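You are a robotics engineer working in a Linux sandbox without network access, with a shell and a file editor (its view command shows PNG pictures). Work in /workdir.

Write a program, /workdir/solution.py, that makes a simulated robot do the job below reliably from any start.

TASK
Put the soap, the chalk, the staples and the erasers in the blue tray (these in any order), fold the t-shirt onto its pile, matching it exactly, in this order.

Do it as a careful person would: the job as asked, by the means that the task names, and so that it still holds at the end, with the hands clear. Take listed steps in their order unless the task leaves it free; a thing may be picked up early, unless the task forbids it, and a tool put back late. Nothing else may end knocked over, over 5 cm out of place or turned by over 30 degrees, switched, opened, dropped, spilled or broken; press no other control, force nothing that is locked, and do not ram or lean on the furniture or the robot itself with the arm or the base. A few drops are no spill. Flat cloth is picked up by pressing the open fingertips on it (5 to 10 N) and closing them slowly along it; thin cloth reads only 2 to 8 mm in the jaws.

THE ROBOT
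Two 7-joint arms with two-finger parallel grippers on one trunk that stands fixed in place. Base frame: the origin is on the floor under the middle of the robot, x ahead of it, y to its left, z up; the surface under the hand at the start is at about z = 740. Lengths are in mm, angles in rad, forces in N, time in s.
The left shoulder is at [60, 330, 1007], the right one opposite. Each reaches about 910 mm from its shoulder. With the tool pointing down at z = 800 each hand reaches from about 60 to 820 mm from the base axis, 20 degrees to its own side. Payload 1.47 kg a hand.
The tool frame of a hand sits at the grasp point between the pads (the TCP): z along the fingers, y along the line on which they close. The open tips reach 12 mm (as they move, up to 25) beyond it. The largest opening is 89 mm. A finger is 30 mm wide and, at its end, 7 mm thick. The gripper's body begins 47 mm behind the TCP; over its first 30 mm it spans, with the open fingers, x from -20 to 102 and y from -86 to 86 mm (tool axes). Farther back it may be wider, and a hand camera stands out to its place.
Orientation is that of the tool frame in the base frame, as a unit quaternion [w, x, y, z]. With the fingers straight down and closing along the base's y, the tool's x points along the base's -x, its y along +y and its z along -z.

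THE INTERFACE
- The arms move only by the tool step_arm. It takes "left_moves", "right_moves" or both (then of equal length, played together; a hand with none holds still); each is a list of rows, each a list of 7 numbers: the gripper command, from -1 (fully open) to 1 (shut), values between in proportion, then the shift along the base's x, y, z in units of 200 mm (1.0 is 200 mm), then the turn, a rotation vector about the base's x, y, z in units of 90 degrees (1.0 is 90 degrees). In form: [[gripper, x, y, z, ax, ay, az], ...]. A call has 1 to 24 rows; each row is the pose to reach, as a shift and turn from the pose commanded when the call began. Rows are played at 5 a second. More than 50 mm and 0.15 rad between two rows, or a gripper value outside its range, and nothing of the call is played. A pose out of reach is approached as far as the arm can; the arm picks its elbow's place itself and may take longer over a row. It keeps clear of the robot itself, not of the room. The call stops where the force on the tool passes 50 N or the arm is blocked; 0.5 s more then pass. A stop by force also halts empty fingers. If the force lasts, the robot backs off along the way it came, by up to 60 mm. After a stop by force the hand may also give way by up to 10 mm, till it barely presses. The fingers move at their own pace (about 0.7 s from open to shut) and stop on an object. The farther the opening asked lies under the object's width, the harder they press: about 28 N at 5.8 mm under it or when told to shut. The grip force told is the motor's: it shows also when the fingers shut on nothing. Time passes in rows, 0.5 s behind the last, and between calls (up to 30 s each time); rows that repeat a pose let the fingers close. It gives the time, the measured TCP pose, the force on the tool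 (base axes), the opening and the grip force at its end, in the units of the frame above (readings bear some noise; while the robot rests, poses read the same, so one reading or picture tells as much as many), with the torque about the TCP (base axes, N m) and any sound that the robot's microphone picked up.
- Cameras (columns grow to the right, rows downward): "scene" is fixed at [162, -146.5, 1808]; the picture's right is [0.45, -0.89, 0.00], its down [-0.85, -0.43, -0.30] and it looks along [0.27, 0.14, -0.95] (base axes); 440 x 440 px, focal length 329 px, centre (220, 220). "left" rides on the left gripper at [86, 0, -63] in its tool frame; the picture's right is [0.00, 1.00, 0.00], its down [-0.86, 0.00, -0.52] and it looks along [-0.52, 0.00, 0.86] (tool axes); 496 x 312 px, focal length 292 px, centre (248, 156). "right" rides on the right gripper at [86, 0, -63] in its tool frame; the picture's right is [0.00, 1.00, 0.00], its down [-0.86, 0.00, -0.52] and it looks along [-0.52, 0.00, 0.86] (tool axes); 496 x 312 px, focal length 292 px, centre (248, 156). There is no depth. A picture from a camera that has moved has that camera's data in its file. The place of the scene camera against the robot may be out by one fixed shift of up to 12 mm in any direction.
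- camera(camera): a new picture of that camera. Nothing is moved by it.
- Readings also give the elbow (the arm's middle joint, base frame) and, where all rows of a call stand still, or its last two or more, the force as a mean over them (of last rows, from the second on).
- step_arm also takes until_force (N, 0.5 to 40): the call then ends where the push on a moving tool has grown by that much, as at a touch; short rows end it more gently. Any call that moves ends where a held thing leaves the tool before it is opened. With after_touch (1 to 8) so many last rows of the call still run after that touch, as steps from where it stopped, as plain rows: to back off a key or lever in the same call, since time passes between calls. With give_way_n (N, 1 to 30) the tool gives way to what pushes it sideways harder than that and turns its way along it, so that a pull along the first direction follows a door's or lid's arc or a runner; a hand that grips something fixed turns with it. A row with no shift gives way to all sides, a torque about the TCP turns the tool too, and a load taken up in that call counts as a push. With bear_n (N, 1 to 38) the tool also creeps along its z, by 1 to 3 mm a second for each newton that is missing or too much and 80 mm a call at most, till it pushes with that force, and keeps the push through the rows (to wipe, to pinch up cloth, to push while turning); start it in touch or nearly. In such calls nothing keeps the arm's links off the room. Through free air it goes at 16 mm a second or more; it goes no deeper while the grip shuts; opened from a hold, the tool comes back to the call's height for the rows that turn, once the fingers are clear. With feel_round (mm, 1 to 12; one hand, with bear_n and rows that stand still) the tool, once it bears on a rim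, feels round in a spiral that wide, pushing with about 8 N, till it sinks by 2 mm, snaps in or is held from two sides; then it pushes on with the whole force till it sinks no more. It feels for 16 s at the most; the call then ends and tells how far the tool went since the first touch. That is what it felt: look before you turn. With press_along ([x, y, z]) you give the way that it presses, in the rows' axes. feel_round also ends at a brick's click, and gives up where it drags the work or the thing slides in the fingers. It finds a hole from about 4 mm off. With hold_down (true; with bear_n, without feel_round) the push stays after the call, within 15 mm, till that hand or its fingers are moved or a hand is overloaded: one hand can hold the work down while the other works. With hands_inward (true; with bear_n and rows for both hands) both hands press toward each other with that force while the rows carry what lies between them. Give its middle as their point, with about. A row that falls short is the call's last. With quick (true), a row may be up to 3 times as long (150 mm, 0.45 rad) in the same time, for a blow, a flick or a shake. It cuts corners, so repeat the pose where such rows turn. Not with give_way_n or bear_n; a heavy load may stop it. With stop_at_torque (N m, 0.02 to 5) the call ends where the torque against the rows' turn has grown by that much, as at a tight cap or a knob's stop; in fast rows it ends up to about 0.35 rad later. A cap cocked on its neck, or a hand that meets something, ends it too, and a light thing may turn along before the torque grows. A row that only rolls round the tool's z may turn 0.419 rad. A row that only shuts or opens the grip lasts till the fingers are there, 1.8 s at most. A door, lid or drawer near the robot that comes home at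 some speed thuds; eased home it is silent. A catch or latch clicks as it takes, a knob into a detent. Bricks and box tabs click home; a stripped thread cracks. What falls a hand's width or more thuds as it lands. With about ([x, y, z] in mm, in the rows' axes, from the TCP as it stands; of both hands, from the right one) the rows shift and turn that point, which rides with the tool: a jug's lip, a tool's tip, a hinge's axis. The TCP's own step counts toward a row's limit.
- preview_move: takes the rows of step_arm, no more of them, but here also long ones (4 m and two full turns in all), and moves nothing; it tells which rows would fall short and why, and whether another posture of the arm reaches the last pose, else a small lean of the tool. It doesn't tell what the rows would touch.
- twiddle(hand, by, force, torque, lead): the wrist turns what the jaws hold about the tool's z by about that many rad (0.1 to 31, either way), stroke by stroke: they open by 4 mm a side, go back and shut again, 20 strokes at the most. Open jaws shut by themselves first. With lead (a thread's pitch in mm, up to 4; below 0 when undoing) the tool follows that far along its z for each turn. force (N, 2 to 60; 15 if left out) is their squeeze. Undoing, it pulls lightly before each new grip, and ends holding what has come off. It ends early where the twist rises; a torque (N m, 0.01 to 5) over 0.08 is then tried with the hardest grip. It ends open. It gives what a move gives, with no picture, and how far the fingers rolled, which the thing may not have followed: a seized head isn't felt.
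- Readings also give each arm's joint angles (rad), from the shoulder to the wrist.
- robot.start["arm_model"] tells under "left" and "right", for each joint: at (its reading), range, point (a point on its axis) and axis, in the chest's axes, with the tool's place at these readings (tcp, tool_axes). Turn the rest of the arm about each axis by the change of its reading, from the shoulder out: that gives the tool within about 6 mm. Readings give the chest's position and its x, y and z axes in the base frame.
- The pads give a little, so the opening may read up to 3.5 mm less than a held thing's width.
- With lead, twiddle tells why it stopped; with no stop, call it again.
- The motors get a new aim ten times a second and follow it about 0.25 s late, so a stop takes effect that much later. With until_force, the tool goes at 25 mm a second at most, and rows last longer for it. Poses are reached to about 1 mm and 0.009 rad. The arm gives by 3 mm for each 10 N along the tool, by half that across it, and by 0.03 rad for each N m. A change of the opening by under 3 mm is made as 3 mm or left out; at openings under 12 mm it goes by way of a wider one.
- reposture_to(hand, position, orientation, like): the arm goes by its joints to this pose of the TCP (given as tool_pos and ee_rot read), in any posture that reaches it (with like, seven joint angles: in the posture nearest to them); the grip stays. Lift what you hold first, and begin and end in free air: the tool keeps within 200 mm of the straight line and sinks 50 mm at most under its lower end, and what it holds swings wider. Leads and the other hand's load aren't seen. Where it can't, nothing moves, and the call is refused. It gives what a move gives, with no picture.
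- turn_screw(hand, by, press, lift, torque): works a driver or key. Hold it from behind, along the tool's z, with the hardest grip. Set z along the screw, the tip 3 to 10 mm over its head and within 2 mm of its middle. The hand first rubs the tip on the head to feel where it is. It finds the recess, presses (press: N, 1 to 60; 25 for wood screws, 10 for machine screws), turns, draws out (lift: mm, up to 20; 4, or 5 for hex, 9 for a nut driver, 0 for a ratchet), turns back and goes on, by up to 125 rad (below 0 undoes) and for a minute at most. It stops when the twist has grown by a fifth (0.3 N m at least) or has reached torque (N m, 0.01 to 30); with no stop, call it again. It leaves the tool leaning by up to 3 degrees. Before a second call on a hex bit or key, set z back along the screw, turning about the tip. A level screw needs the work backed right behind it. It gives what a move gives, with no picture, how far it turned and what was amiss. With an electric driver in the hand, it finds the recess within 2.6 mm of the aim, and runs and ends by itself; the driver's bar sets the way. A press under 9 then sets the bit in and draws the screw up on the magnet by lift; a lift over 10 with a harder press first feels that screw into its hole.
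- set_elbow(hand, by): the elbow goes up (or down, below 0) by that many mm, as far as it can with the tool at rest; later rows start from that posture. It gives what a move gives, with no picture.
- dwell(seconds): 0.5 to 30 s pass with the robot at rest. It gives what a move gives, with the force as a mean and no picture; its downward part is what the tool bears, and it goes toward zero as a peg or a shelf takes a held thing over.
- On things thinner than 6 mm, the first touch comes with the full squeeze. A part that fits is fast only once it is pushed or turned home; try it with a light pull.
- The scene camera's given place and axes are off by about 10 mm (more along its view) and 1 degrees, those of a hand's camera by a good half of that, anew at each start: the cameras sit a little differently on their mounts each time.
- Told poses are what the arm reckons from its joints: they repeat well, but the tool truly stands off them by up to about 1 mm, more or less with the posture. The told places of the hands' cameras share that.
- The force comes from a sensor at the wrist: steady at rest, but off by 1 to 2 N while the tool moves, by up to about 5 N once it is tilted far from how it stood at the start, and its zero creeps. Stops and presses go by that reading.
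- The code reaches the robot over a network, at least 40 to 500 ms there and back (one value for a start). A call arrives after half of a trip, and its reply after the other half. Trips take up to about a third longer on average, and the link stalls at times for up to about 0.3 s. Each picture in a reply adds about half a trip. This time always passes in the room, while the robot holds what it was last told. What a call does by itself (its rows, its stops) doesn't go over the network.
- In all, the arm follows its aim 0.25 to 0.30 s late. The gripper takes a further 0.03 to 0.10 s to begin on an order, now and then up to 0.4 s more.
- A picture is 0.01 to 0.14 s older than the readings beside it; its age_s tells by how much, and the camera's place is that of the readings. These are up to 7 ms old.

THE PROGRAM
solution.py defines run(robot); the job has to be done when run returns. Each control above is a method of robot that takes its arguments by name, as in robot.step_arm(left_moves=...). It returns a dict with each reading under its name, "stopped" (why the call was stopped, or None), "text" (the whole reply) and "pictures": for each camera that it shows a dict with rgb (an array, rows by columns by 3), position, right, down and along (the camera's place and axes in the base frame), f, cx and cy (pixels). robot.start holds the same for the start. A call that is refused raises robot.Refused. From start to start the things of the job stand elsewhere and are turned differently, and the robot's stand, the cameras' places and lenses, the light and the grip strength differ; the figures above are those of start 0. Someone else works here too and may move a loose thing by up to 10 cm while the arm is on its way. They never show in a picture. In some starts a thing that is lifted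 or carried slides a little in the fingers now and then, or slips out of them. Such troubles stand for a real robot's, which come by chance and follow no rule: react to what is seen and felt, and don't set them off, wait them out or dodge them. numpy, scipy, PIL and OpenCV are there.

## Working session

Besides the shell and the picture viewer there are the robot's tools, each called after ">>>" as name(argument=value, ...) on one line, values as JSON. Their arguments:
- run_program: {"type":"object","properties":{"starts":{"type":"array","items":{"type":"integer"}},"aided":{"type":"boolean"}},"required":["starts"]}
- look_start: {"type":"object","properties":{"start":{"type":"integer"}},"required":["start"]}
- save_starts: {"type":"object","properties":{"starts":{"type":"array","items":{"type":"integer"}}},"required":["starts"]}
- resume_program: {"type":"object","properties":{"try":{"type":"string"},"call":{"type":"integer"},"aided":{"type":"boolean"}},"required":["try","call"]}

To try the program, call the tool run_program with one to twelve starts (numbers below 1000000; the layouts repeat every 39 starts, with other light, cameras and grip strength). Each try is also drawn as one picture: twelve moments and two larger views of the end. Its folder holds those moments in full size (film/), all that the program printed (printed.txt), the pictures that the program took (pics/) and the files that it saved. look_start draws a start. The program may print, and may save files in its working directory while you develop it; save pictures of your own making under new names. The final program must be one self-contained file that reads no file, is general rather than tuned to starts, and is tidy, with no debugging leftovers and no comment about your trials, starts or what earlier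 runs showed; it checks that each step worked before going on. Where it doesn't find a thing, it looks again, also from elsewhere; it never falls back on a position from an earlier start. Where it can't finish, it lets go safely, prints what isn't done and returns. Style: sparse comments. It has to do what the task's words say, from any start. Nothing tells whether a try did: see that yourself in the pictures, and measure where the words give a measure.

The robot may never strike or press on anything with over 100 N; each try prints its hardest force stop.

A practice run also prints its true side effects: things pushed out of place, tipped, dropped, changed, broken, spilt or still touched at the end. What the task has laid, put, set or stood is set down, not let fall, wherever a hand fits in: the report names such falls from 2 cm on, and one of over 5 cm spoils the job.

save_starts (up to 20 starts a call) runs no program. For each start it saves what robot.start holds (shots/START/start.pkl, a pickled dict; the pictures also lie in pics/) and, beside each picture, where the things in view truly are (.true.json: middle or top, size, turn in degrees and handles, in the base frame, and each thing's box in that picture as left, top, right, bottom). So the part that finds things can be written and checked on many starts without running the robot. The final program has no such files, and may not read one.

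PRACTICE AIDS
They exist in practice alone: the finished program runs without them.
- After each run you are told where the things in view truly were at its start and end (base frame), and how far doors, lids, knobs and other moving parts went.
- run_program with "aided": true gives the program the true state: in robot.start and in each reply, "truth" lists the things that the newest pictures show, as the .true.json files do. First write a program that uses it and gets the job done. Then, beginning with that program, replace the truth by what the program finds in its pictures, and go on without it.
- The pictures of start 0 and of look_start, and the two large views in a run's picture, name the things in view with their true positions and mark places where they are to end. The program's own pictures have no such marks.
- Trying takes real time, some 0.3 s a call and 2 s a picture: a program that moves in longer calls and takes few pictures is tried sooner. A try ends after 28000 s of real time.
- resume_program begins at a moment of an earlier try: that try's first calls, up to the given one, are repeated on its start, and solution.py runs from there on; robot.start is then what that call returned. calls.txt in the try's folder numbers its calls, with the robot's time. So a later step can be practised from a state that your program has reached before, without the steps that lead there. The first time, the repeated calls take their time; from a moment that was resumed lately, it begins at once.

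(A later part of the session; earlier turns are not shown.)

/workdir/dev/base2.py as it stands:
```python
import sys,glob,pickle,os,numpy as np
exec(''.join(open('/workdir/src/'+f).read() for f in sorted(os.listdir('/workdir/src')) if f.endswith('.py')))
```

>>> run_program(starts=[410,411,412,414,417,418,420,421,422,423,424,428])

```text
start 410: the program ran to its end; ended at 706 s after 304 calls; force stops 0; side effects: none; picture: runs/022_start410/film.png
truly, at the start (base frame, mm): soap middle [346.0, 387.0, 754.0], turned -104.0 degrees; soft tray top [557.0, -105.0, 744.0], turned -87.0 degrees; chalk middle [371.0, 223.0, 752.0], turned -111.0 degrees; staples middle [387.0, 107.0, 753.0], turned -112.0 degrees; erasers middle [352.0, 11.0, 755.0], turned -86.0 degrees; teal t-shirt middle [597.0, 204.0, 772.0], its own corners (two of the hem, then the upper outer ends) [[676.0, 209.0, 741.0], [604.0, 200.0, 741.0], [547.0, 302.0, 741.0], [652.0, 127.0, 741.0]], the middle of its top edge [513.0, 226.0, 745.0], 20% lying open; blue tray middle [557.0, -105.0, 755.0], turned -87.0 degrees
truly, at the end (base frame, mm): soap middle [461.0, -110.0, 758.0], turned -88.0 degrees; soft tray top [555.0, -105.0, 744.0], turned -87.0 degrees; chalk middle [540.0, -105.0, 756.0], turned -88.0 degrees; staples middle [597.0, -105.0, 757.0], turned -88.0 degrees; erasers middle [653.0, -100.0, 759.0], turned -88.0 degrees; teal t-shirt middle [505.0, 568.0, 800.0], its own corners (two of the hem, then the upper outer ends) [[567.0, 576.0, 793.0], [577.0, 529.0, 794.0], [547.0, 581.0, 807.0], [530.0, 521.0, 790.0]], the middle of its top edge [629.0, 575.0, 791.0], 30% lying open; folded teal t-shirt middle [523.0, 569.0, 779.0], turned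 -88.0 degrees; folded teal t-shirt middle [533.0, 574.0, 758.0], turned -90.0 degrees; pile board middle [519.0, 573.0, 744.0], turned -89.0 degrees; blue tray middle [555.0, -105.0, 755.0], turned -87.0 degrees; soft goods tote middle [712.0, -340.0, 785.0], turned -90.0 degrees; yellow hose plug middle [594.0, 742.0, 754.0], turned -179.0 degrees

start 411: the program ran to its end; ended at 830 s after 357 calls; force stops 0; side effects: none; picture: runs/022_start411/film.png
truly, at the start (base frame, mm): soap middle [392.0, 419.0, 754.0], turned -80.0 degrees; soft tray top [525.0, -87.0, 744.0], turned -88.0 degrees; chalk middle [390.0, 291.0, 752.0], turned -86.0 degrees; staples middle [402.0, 158.0, 753.0], turned -87.0 degrees; erasers middle [413.0, 46.0, 755.0], turned -88.0 degrees; teal t-shirt middle [600.0, 250.0, 775.0], its own corners (two of the hem, then the upper outer ends) [[593.0, 206.0, 741.0], [573.0, 256.0, 742.0], [590.0, 366.0, 741.0], [658.0, 211.0, 741.0]], the middle of its top edge [600.0, 280.0, 796.0], 18% lying open; blue tray middle [525.0, -87.0, 755.0], turned -88.0 degrees
truly, at the end (base frame, mm): soap middle [492.0, -84.0, 758.0], turned -89.0 degrees; soft tray top [525.0, -86.0, 744.0], turned -89.0 degrees; chalk middle [428.0, -88.0, 756.0], turned -89.0 degrees; staples middle [565.0, -83.0, 757.0], turned -89.0 degrees; erasers middle [623.0, -82.0, 759.0], turned -89.0 degrees; teal t-shirt middle [517.0, 610.0, 802.0], its own corners (two of the hem, then the upper outer ends) [[577.0, 604.0, 802.0], [604.0, 538.0, 797.0], [548.0, 626.0, 800.0], [548.0, 584.0, 797.0]], the middle of its top edge [639.0, 622.0, 791.0], 30% lying open; folded teal t-shirt middle [530.0, 613.0, 779.0], turned -82.0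 degrees; folded teal t-shirt middle [541.0, 622.0, 758.0], turned -85.0 degrees; pile board middle [525.0, 616.0, 744.0], turned -84.0 degrees; blue tray middle [525.0, -86.0, 755.0], turned -89.0 degrees; soft goods tote middle [712.0, -290.0, 785.0], turned -90.0 degrees

start 412: the program ran to its end; ended at 467 s after 192 calls; force stops 0; side effects: none; picture: runs/022_start412/film.png
truly, at the start (base frame, mm): soap middle [449.0, 320.0, 754.0], turned -109.0 degrees; soft tray top [565.0, -187.0, 744.0], turned -90.0 degrees; chalk middle [438.0, 202.0, 752.0], turned -82.0 degrees; staples middle [404.0, 86.0, 753.0], turned -115.0 degrees; erasers middle [396.0, -48.0, 755.0], turned -75.0 degrees; teal t-shirt middle [647.0, 154.0, 772.0], its own corners (two of the hem, then the upper outer ends) [[726.0, 159.0, 741.0], [654.0, 150.0, 741.0], [598.0, 252.0, 741.0], [702.0, 77.0, 741.0]], the middle of its top edge [563.0, 176.0, 745.0], 20% lying open; blue tray middle [565.0, -187.0, 755.0], turned -90.0 degrees; folded teal t-shirt middle [555.0, 498.0, 779.0], turned -85.0 degrees
truly, at the end (base frame, mm): soap middle [466.0, -186.0, 758.0], turned -90.0 degrees; soft tray top [560.0, -187.0, 744.0], turned -90.0 degrees; chalk middle [540.0, -188.0, 756.0], turned -90.0 degrees; staples middle [597.0, -188.0, 757.0], turned -90.0 degrees; erasers middle [655.0, -188.0, 759.0], turned -91.0 degrees; teal t-shirt middle [554.0, 491.0, 803.0], its own corners (two of the hem, then the upper outer ends) [[617.0, 476.0, 791.0], [632.0, 431.0, 803.0], [591.0, 514.0, 803.0], [561.0, 478.0, 795.0]], the middle of its top edge [665.0, 504.0, 791.0], 29% lying open; folded teal t-shirt middle [565.0, 494.0, 779.0], turned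 -84.0 degrees; folded teal t-shirt middle [577.0, 502.0, 758.0], turned -87.0 degrees; pile board middle [561.0, 498.0, 744.0], turned -86.0 degrees; blue tray middle [560.0, -187.0, 755.0], turned -90.0 degrees; yellow hose plug middle [644.0, 692.0, 754.0], turned -179.0 degrees

start 414: the program ran to its end; ended at 867 s after 370 calls; force stops 0; side effects: none; picture: runs/022_start414/film.png
truly, at the start (base frame, mm): soap middle [451.0, 368.0, 754.0], turned -110.0 degrees; soft tray top [550.0, -126.0, 744.0], turned -85.0 degrees; chalk middle [459.0, 229.0, 752.0], turned -91.0 degrees; staples middle [395.0, 165.0, 753.0], turned -85.0 degrees; erasers middle [389.0, 31.0, 755.0], turned -90.0 degrees; teal t-shirt middle [653.0, 222.0, 772.0], its own corners (two of the hem, then the upper outer ends) [[574.0, 218.0, 741.0], [646.0, 227.0, 741.0], [702.0, 124.0, 741.0], [598.0, 299.0, 741.0]], the middle of its top edge [737.0, 200.0, 745.0], 21% lying open; blue tray middle [550.0, -126.0, 755.0], turned -85.0 degrees
truly, at the end (base frame, mm): soap middle [451.0, -132.0, 758.0], turned -86.0 degrees; soft tray top [545.0, -126.0, 744.0], turned -85.0 degrees; chalk middle [525.0, -129.0, 756.0], turned -85.0 degrees; staples middle [582.0, -124.0, 757.0], turned -86.0 degrees; erasers middle [639.0, -121.0, 759.0], turned -86.0 degrees; teal t-shirt middle [563.0, 555.0, 801.0], its own corners (two of the hem, then the upper outer ends) [[621.0, 553.0, 796.0], [630.0, 510.0, 795.0], [604.0, 581.0, 810.0], [591.0, 532.0, 797.0]], the middle of its top edge [687.0, 538.0, 793.0], 30% lying open; folded teal t-shirt middle [576.0, 555.0, 779.0], turned -97.0 degrees; folded teal t-shirt middle [586.0, 551.0, 758.0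], turned -100.0 degrees; pile board middle [573.0, 560.0, 744.0], turned -99.0 degrees; blue tray middle [545.0, -126.0, 755.0], turned -85.0 degrees; soft goods tote middle [762.0, -340.0, 785.0], turned -90.0 degrees

start 417: the program ran to its end; ended at 466 s after 207 calls; force stops 0; side effects: soft board was pushed out of place; picture: runs/022_start417/film.png
truly, at the start (base frame, mm): soap middle [436.0, 308.0, 754.0], turned -121.0 degrees; soft tray top [605.0, -182.0, 744.0], turned -91.0 degrees; chalk middle [463.0, 192.0, 752.0], turned -88.0 degrees; staples middle [464.0, 87.0, 753.0], turned -108.0 degrees; erasers middle [417.0, -24.0, 755.0], turned -73.0 degrees; teal t-shirt middle [647.0, 154.0, 772.0], its own corners (two of the hem, then the upper outer ends) [[726.0, 158.0, 741.0], [654.0, 149.0, 741.0], [598.0, 252.0, 741.0], [702.0, 77.0, 741.0]], the middle of its top edge [563.0, 176.0, 745.0], 20% lying open; blue tray middle [605.0, -182.0, 755.0], turned -91.0 degrees
truly, at the end (base frame, mm): soap middle [509.0, -177.0, 758.0], turned -91.0 degrees; soft tray top [602.0, -181.0, 744.0], turned -91.0 degrees; chalk middle [580.0, -183.0, 756.0], turned -91.0 degrees; staples middle [637.0, -184.0, 757.0], turned -91.0 degrees; erasers middle [696.0, -184.0, 759.0], turned -91.0 degrees; teal t-shirt middle [468.0, 490.0, 802.0], its own corners (two of the hem, then the upper outer ends) [[535.0, 495.0, 794.0], [547.0, 451.0, 801.0], [495.0, 503.0, 804.0], [493.0, 456.0, 793.0]], the middle of its top edge [588.0, 487.0, 791.0], 29% lying open; folded teal t-shirt middle [481.0, 488.0, 779.0], turned -87.0 degrees; folded teal t-shirt middle [492.0, 494.0, 758.0], turned -90.0 degrees; pile board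 middle [477.0, 493.0, 744.0], turned -89.0 degrees; blue tray middle [602.0, -181.0, 755.0], turned -91.0 degrees; yellow hose plug middle [644.0, 692.0, 754.0], turned -179.0 degrees
Not done: folding the t-shirt onto its pile (the pile's board would not go back to its place).
Not done: putting the pile back (the pile's board would not go back to its place).

start 418: the program ran to its end; ended at 1139 s after 453 calls; force stops 0; side effects: none; picture: runs/022_start418/film.png
truly, at the start (base frame, mm): soap middle [406.0, 429.0, 754.0], turned -88.0 degrees; soft tray top [559.0, -78.0, 744.0], turned -93.0 degrees; chalk middle [375.0, 310.0, 752.0], turned -97.0 degrees; staples middle [381.0, 215.0, 753.0], turned -92.0 degrees; erasers middle [352.0, 69.0, 755.0], turned -90.0 degrees; teal t-shirt middle [600.0, 276.0, 775.0], its own corners (two of the hem, then the upper outer ends) [[607.0, 320.0, 741.0], [627.0, 270.0, 742.0], [609.0, 161.0, 741.0], [542.0, 316.0, 741.0]], the middle of its top edge [599.0, 247.0, 796.0], 18% lying open; blue tray middle [559.0, -78.0, 755.0], turned -93.0 degrees; folded teal t-shirt middle [491.0, 605.0, 779.0], turned -90.0 degrees; folded teal t-shirt middle [501.0, 608.0, 758.0], turned -92.0 degrees; pile board middle [488.0, 609.0, 744.0], turned -91.0 degrees
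truly, at the end (base frame, mm): soap middle [475.0, -60.0, 758.0], turned -95.0 degrees; soft tray top [566.0, -74.0, 744.0], turned -96.0 degrees; chalk middle [542.0, -74.0, 756.0], turned -96.0 degrees; staples middle [599.0, -82.0, 757.0], turned -95.0 degrees; erasers middle [660.0, -86.0, 759.0], turned -96.0 degrees; teal t-shirt middle [485.0, 610.0, 802.0], its own corners (two of the hem, then the upper outer ends) [[575.0, 622.0, 791.0], [524.0, 540.0, 806.0], [506.0, 639.0, 806.0], [512.0, 584.0, 797.0]], the middle of its top edge [596.0, 607.0, 794.0], 28% lying open; pile board middle [484.0, 614.0, 744.0], turned -90.0 degrees; blue tray middle [566.0, -74.0, 755.0], turned -96.0 degrees; soft goods tote middle [721.0, -287.0, 785.0], turned -90.0 degrees

start 420: the program ran to its end; ended at 562 s after 224 calls; force stops 0; side effects: none; picture: runs/022_start420/film.png
truly, at the start (base frame, mm): soap middle [342.0, 313.0, 754.0], turned -105.0 degrees; soft tray top [533.0, -178.0, 744.0], turned -96.0 degrees; chalk middle [410.0, 221.0, 752.0], turned -91.0 degrees; staples middle [349.0, 79.0, 753.0], turned -102.0 degrees; erasers middle [345.0, -11.0, 755.0], turned -96.0 degrees; teal t-shirt middle [600.0, 176.0, 775.0], its own corners (two of the hem, then the upper outer ends) [[607.0, 220.0, 741.0], [627.0, 170.0, 742.0], [609.0, 61.0, 741.0], [542.0, 216.0, 741.0]], the middle of its top edge [599.0, 147.0, 796.0], 18% lying open; blue tray middle [533.0, -178.0, 755.0], turned -96.0 degrees; soft goods tote middle [712.0, -390.0, 785.0], turned -90.0 degrees
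truly, at the end (base frame, mm): soap middle [452.0, -169.0, 758.0], turned -96.0 degrees; soft tray top [534.0, -179.0, 744.0], turned -96.0 degrees; chalk middle [514.0, -176.0, 756.0], turned -96.0 degrees; staples middle [569.0, -182.0, 757.0], turned -96.0 degrees; erasers middle [627.0, -187.0, 759.0], turned -96.0 degrees; teal t-shirt middle [493.0, 492.0, 802.0], its own corners (two of the hem, then the upper outer ends) [[555.0, 480.0, 799.0], [540.0, 428.0, 804.0], [515.0, 504.0, 808.0], [520.0, 456.0, 791.0]], the middle of its top edge [612.0, 477.0, 791.0], 30% lying open; pile board middle [498.0, 499.0, 744.0], turned -95.0 degrees; blue tray middle [534.0, -179.0, 755.0], turned -96.0 degrees; yellow hose plug middle [594.0, 692.0, 754.0], turned -179.0 degrees; soft goods tote middle [712.0, -390.0, 785.0], turned -90.0 degrees; yellow hose plug middle [632.0, 692.0, 754.0], turned -178.0 degrees

start 421: the program ran to its end; ended at 1396 s after 578 calls; force stops 0; side effects: none; picture: runs/022_start421/film.png
truly, at the start (base frame, mm): soap middle [385.0, 385.0, 754.0], turned -91.0 degrees; soft tray top [541.0, -140.0, 744.0], turned -90.0 degrees; chalk middle [390.0, 226.0, 752.0], turned -73.0 degrees; staples middle [339.0, 132.0, 753.0], turned -91.0 degrees; erasers middle [340.0, 5.0, 755.0], turned -87.0 degrees; teal t-shirt middle [597.0, 204.0, 772.0], its own corners (two of the hem, then the upper outer ends) [[676.0, 209.0, 741.0], [604.0, 200.0, 741.0], [547.0, 302.0, 741.0], [652.0, 127.0, 741.0]], the middle of its top edge [513.0, 226.0, 745.0], 20% lying open; blue tray middle [541.0, -140.0, 755.0], turned -90.0 degrees; soft goods tote middle [712.0, -340.0, 785.0], turned -90.0 degrees
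truly, at the end (base frame, mm): soap middle [467.0, -143.0, 758.0], turned -91.0 degrees; soft tray top [543.0, -140.0, 744.0], turned -90.0 degrees; chalk middle [530.0, -145.0, 756.0], turned -91.0 degrees; staples middle [584.0, -147.0, 757.0], turned -90.0 degrees; erasers middle [642.0, -146.0, 759.0], turned -91.0 degrees; teal t-shirt middle [499.0, 556.0, 801.0], its own corners (two of the hem, then the upper outer ends) [[577.0, 609.0, 791.0], [573.0, 555.0, 794.0], [514.0, 593.0, 804.0], [536.0, 527.0, 791.0]], the middle of its top edge [615.0, 566.0, 791.0], 29% lying open; folded teal t-shirt middle [503.0, 558.0, 779.0], turned -81.0 degrees; folded teal t-shirt middle [514.0, 568.0, 758.0], turned -84.0 degrees; pile board middle [498.0, 561.0, 744.0], turned -84.0 degrees; blue tray middle [543.0, -140.0, 755.0], turned -90.0 degrees; soft goods tote middle [712.0, -340.0, 785.0], turned -90.0 degrees; yellow hose plug middle [594.0, 742.0, 754.0], turned -179.0 degrees

start 422: the program ran to its end; ended at 403 s after 210 calls; force stops 0; side effects: soft board was pushed out of place; picture: runs/022_start422/film.png
truly, at the start (base frame, mm): soap middle [431.0, 321.0, 754.0], turned -74.0 degrees; soft tray top [548.0, -182.0, 744.0], turned -87.0 degrees; chalk middle [415.0, 170.0, 752.0], turned -76.0 degrees; staples middle [406.0, 63.0, 753.0], turned -94.0 degrees; erasers middle [412.0, -28.0, 755.0], turned -90.0 degrees; teal t-shirt middle [650.0, 150.0, 775.0], its own corners (two of the hem, then the upper outer ends) [[643.0, 107.0, 741.0], [623.0, 156.0, 742.0], [640.0, 266.0, 741.0], [708.0, 111.0, 741.0]], the middle of its top edge [651.0, 180.0, 796.0], 18% lying open; blue tray middle [548.0, -182.0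, 755.0], turned -87.0 degrees
truly, at the end (base frame, mm): soap middle [449.0, -185.0, 758.0], turned -87.0 degrees; soft tray top [544.0, -182.0, 744.0], turned -87.0 degrees; chalk middle [522.0, -186.0, 756.0], turned -87.0 degrees; staples middle [579.0, -183.0, 757.0], turned -88.0 degrees; erasers middle [637.0, -179.0, 759.0], turned -87.0 degrees; teal t-shirt middle [558.0, 19.0, 758.0], its own corners (two of the hem, then the upper outer ends) [[446.0, 25.0, 742.0], [396.0, -32.0, 742.0], [593.0, 2.0, 741.0], [500.0, 55.0, 741.0]], the middle of its top edge [719.0, 62.0, 742.0], 33% lying open; folded teal t-shirt middle [481.0, 498.0, 779.0], turned -84.0 degrees; folded teal t-shirt middle [492.0, 507.0, 758.0], turned -86.0 degrees; pile board middle [476.0, 502.0, 744.0], turned -85.0 degrees; blue tray middle [544.0, -182.0, 755.0], turned -87.0 degrees; yellow hose plug middle [644.0, 692.0, 754.0], turned -179.0 degrees
Not done: folding the t-shirt onto its pile (the pile's board would not go back to its place).
Not done: putting the pile back (the pile's board would not go back to its place).

start 423: the program ran to its end; ended at 927 s after 379 calls; force stops 0; side effects: none; picture: runs/022_start423/film.png
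truly, at the start (base frame, mm): soap middle [413.0, 361.0, 754.0], turned -109.0 degrees; soft tray top [518.0, -131.0, 744.0], turned -91.0 degrees; chalk middle [335.0, 278.0, 752.0], turned -96.0 degrees; staples middle [362.0, 146.0, 753.0], turned -72.0 degrees; erasers middle [349.0, 29.0, 755.0], turned -85.0 degrees; teal t-shirt middle [597.0, 204.0, 772.0], its own corners (two of the hem, then the upper outer ends) [[676.0, 209.0, 741.0], [604.0, 200.0, 741.0], [547.0, 302.0, 741.0], [652.0, 127.0, 741.0]], the middle of its top edge [513.0, 226.0, 745.0], 20% lying open; blue tray middle [518.0, -131.0, 755.0], turned -91.0 degrees
truly, at the end (base frame, mm): soap middle [423.0, -130.0, 758.0], turned -90.0 degrees; soft tray top [517.0, -131.0, 744.0], turned -90.0 degrees; chalk middle [496.0, -132.0, 756.0], turned -90.0 degrees; staples middle [553.0, -133.0, 757.0], turned -90.0 degrees; erasers middle [614.0, -133.0, 759.0], turned -90.0 degrees; teal t-shirt middle [503.0, 558.0, 801.0], its own corners (two of the hem, then the upper outer ends) [[566.0, 560.0, 794.0], [588.0, 522.0, 800.0], [532.0, 583.0, 801.0], [531.0, 522.0, 793.0]], the middle of its top edge [627.0, 568.0, 791.0], 30% lying open; folded teal t-shirt middle [516.0, 558.0, 779.0], turned -85.0 degrees; pile board middle [512.0, 561.0, 744.0], turned -87.0 degrees; blue tray middle [517.0, -131.0, 755.0], turned -90.0 degrees; soft goods tote middle [712.0, -340.0, 785.0], turned -90.0 degrees; yellow hose plug middle [594.0, 742.0, 754.0], turned -179.0 degrees

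start 424: the program ran to its end; ended at 415 s after 182 calls; force stops 0; side effects: none; picture: runs/022_start424/film.png
truly, at the start (base frame, mm): soap middle [372.0, 355.0, 754.0], turned -90.0 degrees; soft tray top [542.0, -138.0, 744.0], turned -89.0 degrees; chalk middle [358.0, 246.0, 752.0], turned -78.0 degrees; staples middle [383.0, 135.0, 753.0], turned -118.0 degrees; erasers middle [377.0, 30.0, 755.0], turned -86.0 degrees; teal t-shirt middle [600.0, 226.0, 775.0], its own corners (two of the hem, then the upper outer ends) [[607.0, 270.0, 741.0], [627.0, 220.0, 742.0], [609.0, 111.0, 741.0], [542.0, 266.0, 741.0]], the middle of its top edge [599.0, 197.0, 796.0], 18% lying open; blue tray middle [542.0, -138.0, 755.0], turned -89.0 degrees; soft goods tote middle [701.0, -341.0, 785.0], turned -89.0 degrees
truly, at the end (base frame, mm): soap middle [448.0, -140.0, 758.0], turned -89.0 degrees; soft tray top [540.0, -138.0, 744.0], turned -89.0 degrees; chalk middle [521.0, -142.0, 756.0], turned -88.0 degrees; staples middle [578.0, -140.0, 757.0], turned -89.0 degrees; erasers middle [636.0, -139.0, 759.0], turned -89.0 degrees; teal t-shirt middle [490.0, 543.0, 803.0], its own corners (two of the hem, then the upper outer ends) [[552.0, 502.0, 791.0], [540.0, 478.0, 802.0], [498.0, 545.0, 811.0], [518.0, 524.0, 790.0]], the middle of its top edge [602.0, 554.0, 794.0], 28% lying open; folded teal t-shirt middle [505.0, 548.0, 779.0], turned -89.0 degrees; folded teal t-shirt middle [515.0, 552.0, 758.0], turned -91.0 degrees; pile board middle [501.0, 552.0, 744.0], turned -90.0 degrees; blue tray middle [540.0, -138.0, 755.0], turned -89.0 degrees; soft goods tote middle [701.0, -341.0, 785.0], turned -89.0 degrees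; yellow hose plug middle [594.0, 742.0, 754.0], turned -179.0 degrees

start 428: the program ran to its end; ended at 438 s after 187 calls; force stops 0; side effects: none; picture: runs/022_start428/film.png
truly, at the start (base frame, mm): soap middle [409.0, 428.0, 754.0], turned -105.0 degrees; soft tray top [543.0, -75.0, 744.0], turned -91.0 degrees; chalk middle [374.0, 320.0, 752.0], turned -85.0 degrees; staples middle [350.0, 205.0, 753.0], turned -118.0 degrees; erasers middle [362.0, 68.0, 755.0], turned -72.0 degrees; teal t-shirt middle [600.0, 250.0, 775.0], its own corners (two of the hem, then the upper outer ends) [[593.0, 206.0, 741.0], [573.0, 256.0, 742.0], [590.0, 366.0, 741.0], [658.0, 210.0, 741.0]], the middle of its top edge [601.0, 280.0, 796.0], 18% lying open; blue tray middle [543.0, -75.0, 755.0], turned -91.0 degrees; soft goods tote middle [699.0, -289.0, 785.0], turned -91.0 degrees
truly, at the end (base frame, mm): soap middle [512.0, -75.0, 758.0], turned -91.0 degrees; soft tray top [544.0, -75.0, 744.0], turned -91.0 degrees; chalk middle [449.0, -75.0, 756.0], turned -92.0 degrees; staples middle [580.0, -76.0, 757.0], turned -92.0 degrees; erasers middle [640.0, -78.0, 759.0], turned -91.0 degrees; teal t-shirt middle [507.0, 607.0, 801.0], its own corners (two of the hem, then the upper outer ends) [[582.0, 607.0, 796.0], [574.0, 578.0, 797.0], [532.0, 631.0, 808.0], [546.0, 585.0, 791.0]], the middle of its top edge [622.0, 600.0, 791.0], 30% lying open; folded teal t-shirt middle [508.0, 603.0, 779.0], turned -90.0 degrees; folded teal t-shirt middle [518.0, 605.0, 758.0], turned -93.0 degrees; pile board middle [504.0, 607.0, 744.0], turned -92.0 degrees; soft goods tote middle [699.0, -289.0, 785.0], turned -91.0 degrees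; blue tray middle [544.0, -75.0, 755.0], turned -91.0 degrees
```

```bash
cd /workdir; tail -45 runs/022_start417/calls.txt | cut -c1-260; echo; ls runs/022_start417/pics | tail -12
```

```text
163 402.8 s step_arm
164 406.7 s step_arm
165 409.1 s step_arm
166 410.4 s step_arm
167 414.3 s step_arm
168 416.0 s step_arm
169 417.4 s step_arm
170 421.2 s step_arm
171 422.9 s step_arm
172 426.1 s step_arm
173 427.8 s step_arm
174 429.4 s step_arm
175 434.2 s step_arm
176 435.9 s step_arm
177 439.3 s step_arm
178 439.6 s camera
179 441.0 s step_arm
180 441.3 s camera
181 442.7 s step_arm
182 443.0 s camera
183 444.4 s step_arm
184 444.6 s camera
185 446.0 s step_arm
186 446.3 s camera
187 447.7 s step_arm
188 448.0 s camera
189 449.4 s step_arm
190 449.7 s camera
191 451.1 s step_arm
192 451.4 s camera
193 452.9 s step_arm
194 453.3 s camera
195 454.8 s step_arm
196 455.1 s camera
197 456.5 s step_arm
198 456.8 s camera
199 458.3 s step_arm
200 458.6 s camera
201 460.0 s step_arm
202 460.3 s camera
203 461.7 s step_arm
204 461.9 s camera
205 463.3 s step_arm
206 463.5 s camera
207 465.5 s step_arm

235_left.json
235_left.png
237_left.json
237_left.png
240_left.json
240_left.png
242_left.json
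242_left.png
244_left.json
244_left.png
246_left.json
246_left.png
```

```bash
cd /workdir; tail -70 runs/022_start422/calls.txt | cut -c1-260
```

```text
141 283.7 s step_arm
142 285.2 s step_arm
143 286.7 s step_arm
144 292.0 s step_arm
145 293.6 s step_arm
146 297.9 s step_arm
147 302.4 s reposture_to
148 302.5 s camera
149 305.5 s step_arm
150 305.6 s camera
151 307.6 s step_arm
152 307.6 s camera
153 311.9 s step_arm
154 313.6 s step_arm
155 322.4 s step_arm
156 325.4 s step_arm
157 328.7 s step_arm
158 329.8 s step_arm
159 333.0 s step_arm
160 336.9 s step_arm
161 338.8 s step_arm
162 340.8 s step_arm
163 344.3 s step_arm
164 344.4 s camera
165 346.0 s step_arm
166 346.1 s camera
167 348.7 s step_arm
168 349.7 s step_arm
169 357.5 s step_arm
170 362.8 s step_arm
171 363.8 s step_arm
172 367.9 s step_arm
173 369.1 s step_arm
174 370.4 s step_arm
175 372.4 s step_arm
176 374.5 s step_arm
177 376.3 s step_arm
178 380.9 s step_arm
179 382.2 s step_arm
180 385.2 s step_arm
181 385.3 s camera
182 386.4 s step_arm
183 386.4 s camera
184 387.5 s step_arm
185 387.5 s camera
186 388.6 s step_arm
187 388.7 s camera
188 389.7 s step_arm
189 389.8 s camera
190 390.9 s step_arm
191 390.9 s camera
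192 392.0 s step_arm
193 392.1 s camera
194 393.2 s step_arm
195 393.2 s camera
196 394.3 s step_arm
197 394.3 s camera
198 395.4 s step_arm
199 395.5 s camera
200 396.5 s step_arm
201 396.6 s camera
202 397.7 s step_arm
203 397.7 s camera
204 398.8 s step_arm
205 398.8 s camera
206 399.9 s step_arm
207 400.1 s camera
208 401.1 s step_arm
209 401.2 s camera
210 402.9 s step_arm
```

View /workdir/runs/022_start422/film.png

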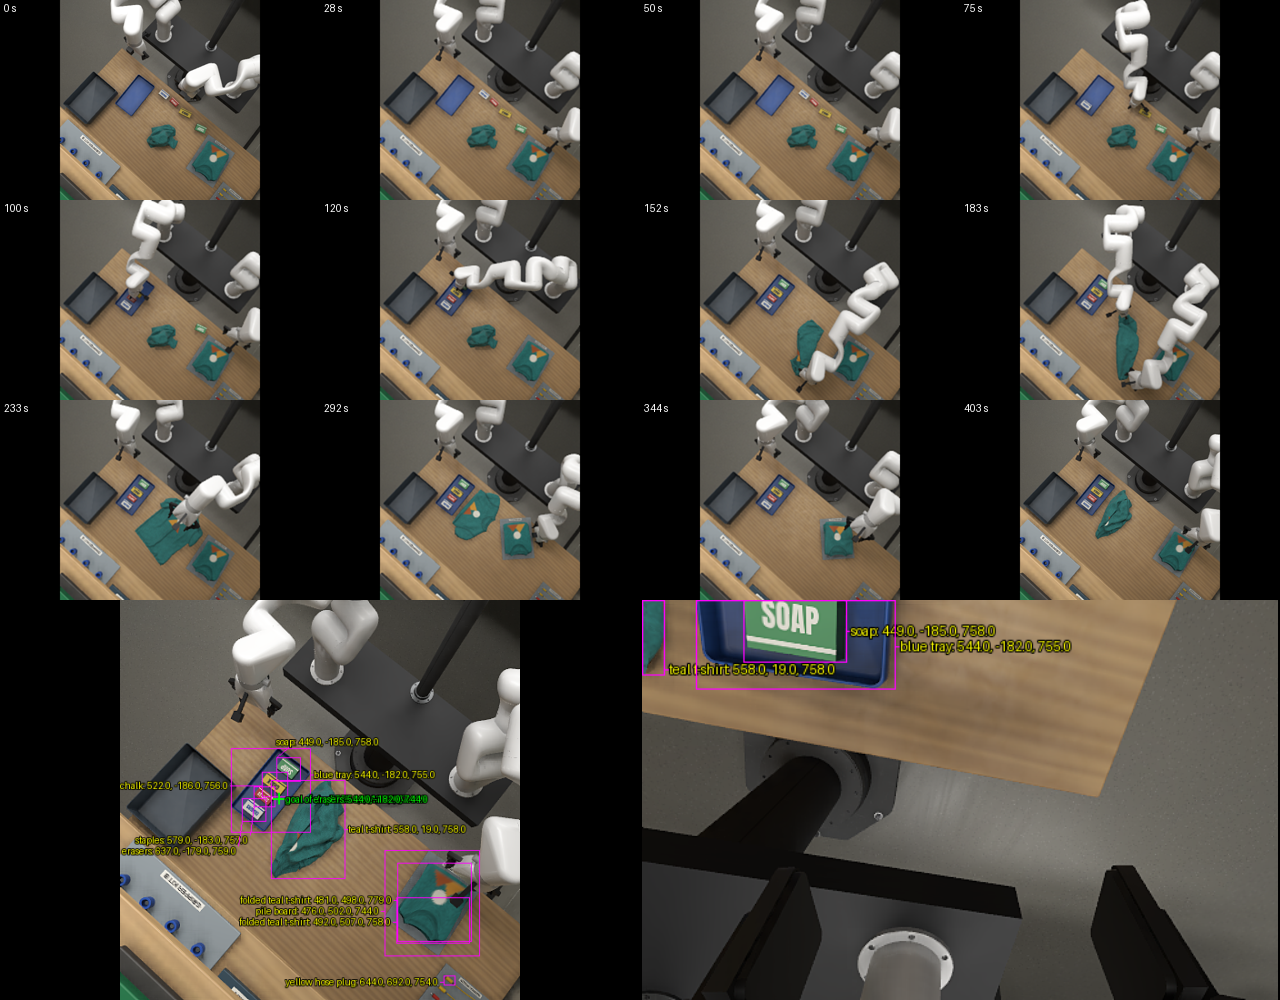

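```bash
cd /workdir; cat runs/022_start422/pics/010_left.json 2>/dev/null | head -30; ls runs/022_start422/pics | head -30; cat dev/pv.py; cat dev/t24.py | head -60
```

```text
{"position": [526.1, 468.0, 1220.5], "right": [0.0065, -1.0, 0.004], "down": [-1.0, -0.0065, -0.0017], "along": [0.0017, -0.004, -1.0], "f": 292.3, "cx": 248.0, "cy": 156.0, "age_s": 0.027}000_left.json
000_left.png
000_right.json
000_right.png
000_scene.json
000_scene.png
005_left.json
005_left.png
008_left.json
008_left.png
010_left.json
010_left.png
013_left.json
013_left.png
015_left.json
015_left.png
019_right.json
019_right.png
022_right.json
022_right.png
026_left.json
026_left.png
028_left.json
028_left.png
033_right.json
033_right.png
040_right.json
040_right.png
048_right.json
048_right.png
# pv.py out run_dirs... : ortho view of the last top picture of the pile, in the true pile frame
import sys,glob,re,pickle,numpy as np,cv2
sys.path.insert(0,'/workdir/dev'); from vis import project
def view(f,z=812,mm=0.75,half=(165,140),lab=''):
    d=pickle.load(open(f,'rb')); p=d['pic']; T=d['truth'] or []
    P=[x for x in T if x['name'].startswith('folded') and 'centre' in x and x['centre'][2]>770]
    c,yaw=(np.array(P[0]['centre'][:2]),np.radians(P[0]['yaw']+90)) if P else d['pile']
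    u=np.array([np.cos(yaw),np.sin(yaw)]); l=np.array([-u[1],u[0]])
    A,B=np.meshgrid(half[0]-(np.arange(int(2*half[0]/mm))+.5)*mm,half[1]-(np.arange(int(2*half[1]/mm))+.5)*mm,indexing='ij')
    xy=c+A[...,None]*u+B[...,None]*l
    uv=project(p,np.dstack([xy,np.full(A.shape,z)])).astype(np.float32)-.5
    im=cv2.remap(p['rgb'],uv[...,0],uv[...,1],cv2.INTER_CUBIC)[:,:,::-1].copy()
    im=cv2.convertScaleAbs(im,alpha=1.5)
    px=lambda a,b:(int((half[1]-b)/mm),int((half[0]-a)/mm))
    cv2.rectangle(im,px(114.5,94.5),px(-114.5,-94.5),(0,255,255),1)
    S=[x for x in T if x['name']=='teal t-shirt']; txt=''
    if S:
        S=S[0]; L=[]
        for q in S['corners']+[S['neck']]:
            a,b=(np.array(q[:2])-c)@u,(np.array(q[:2])-c)@l; cv2.circle(im,px(a,b),3,(0,0,255),-1); L.append((round(a),round(b),int(q[2])))
        for q in S['own_corners']:
            a,b=(np.array(q[:2])-c)@u,(np.array(q[:2])-c)@l; cv2.circle(im,px(a,b),3,(255,0,255),1)
        txt=' z%d'%S['top_z']; print(lab,sorted(L[:4]),L[4],txt,S['lies_open'])
    cv2.putText(im,lab+txt,(3,14),0,.5,(255,255,255),1); return im
if __name__=='__main__':
    ims=[]
    for r in sys.argv[2:]:
        fs=[r] if r.endswith('pkl') else sorted(glob.glob(r+'/*_end.pkl'))[:1]
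        for f in fs: ims.append(view(f,lab=f.split('runs/')[-1].replace('start','').replace('_left','')[:-4]))
    n=min(len(ims),4 if len(ims)<=8 else 5); ims+=[ims[0]*0]*(-len(ims)%n)
    cv2.imwrite(sys.argv[1],np.vstack([np.hstack(ims[i:i+n]) for i in range(0,len(ims),n)]))
exec(open('/workdir/dev/base2.py').read())
def measures(pic,pile):
    view = TopView(pic, pile.centre, 200, z=PILE_TOP + 18, step=1.0)
    teal = view.colour("teal")
    blobs = view.blobs(teal | view.colour("orange"), 25000, gap=6)
    top = blobs and Outline(view, ndi.binary_fill_holes(blobs[0]))
    if not top or not top.mark: return None
    rim=pile.local(top.rim); sun = pile.local(top.mark[0]); feet = top.feet(pile.axis)
    twist = wrap(angle(feet[0] - feet[1]) - angle(perp(pile.axis)))
    weight = ndi.binary_erosion(teal, disc(4)).astype(float)
    g=lambda s: ndi.gaussian_filter(view.light * weight, s) / (ndi.gaussian_filter(weight, s) + 1e-3)
    along, aside = pile.local(view.xy).transpose(2, 0, 1)
    plain = ndi.binary_erosion(teal, disc(6)) & (abs(along) < 92) & (abs(aside) < 72) & (np.hypot(along - 118, aside) > 85)
    plain2 = ndi.binary_erosion(teal, disc(6)) & (abs(along) < 100) & (abs(aside) < 85) & (np.hypot(along - 118, aside) > 85)
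    c1=np.percentile((g(10)-g(2.5))[plain],99); c2=np.percentile((g(5)-g(1.5))[plain2],99.7)
    far=rim[(rim[:,0]>40)&(rim[:,0]<70),1]; near=rim[(rim[:,0]<-50)&(rim[:,0]>-80),1]
    return [rim[:,0].min(),rim[:,0].max(),rim[:,1].min(),rim[:,1].max(),far.min(),far.max(),near.min(),near.max(),*sun,pile.local(np.mean(feet,0))[1],norm(feet[0]-feet[1]),len(top.hills),100*twist,1000*c1,1000*c2]
print(' '*34,'amin amax bmin bmax farR farL nrR  nrL  sunA sunB hillB hillW area twist c1 c2')
M=[]
for run in sorted(glob.glob('runs/0[12]*_start*')):
    if run[5:8]<'017': continue
    fs=sorted(glob.glob(run+'/*_stack.pkl'))[:1] if run[5:8]=='017' else sorted(glob.glob(run+'/*_stack.pkl')+glob.glob(run+'/*_end.pkl'))[:1] if run[5:8]=='018' else sorted(glob.glob(run+'/*_check.pkl'))
    if 'home' in sys.argv: fs=sorted(glob.glob(run+'/*_home.pkl'))[:1]
    for f in fs:
        d=pickle.load(open(f,'rb')); m=measures(d['pic'],Block(*d['pile'],FOLDED,PILE_TOP-21))
        if m: print('%-34s'%f[5:-4],' '.join('%4d'%x for x in m)); M+=[m]*(run[5:8]>='019')
print(' '*34,' '.join('%4d'%x for x in np.median(M,0)))
```

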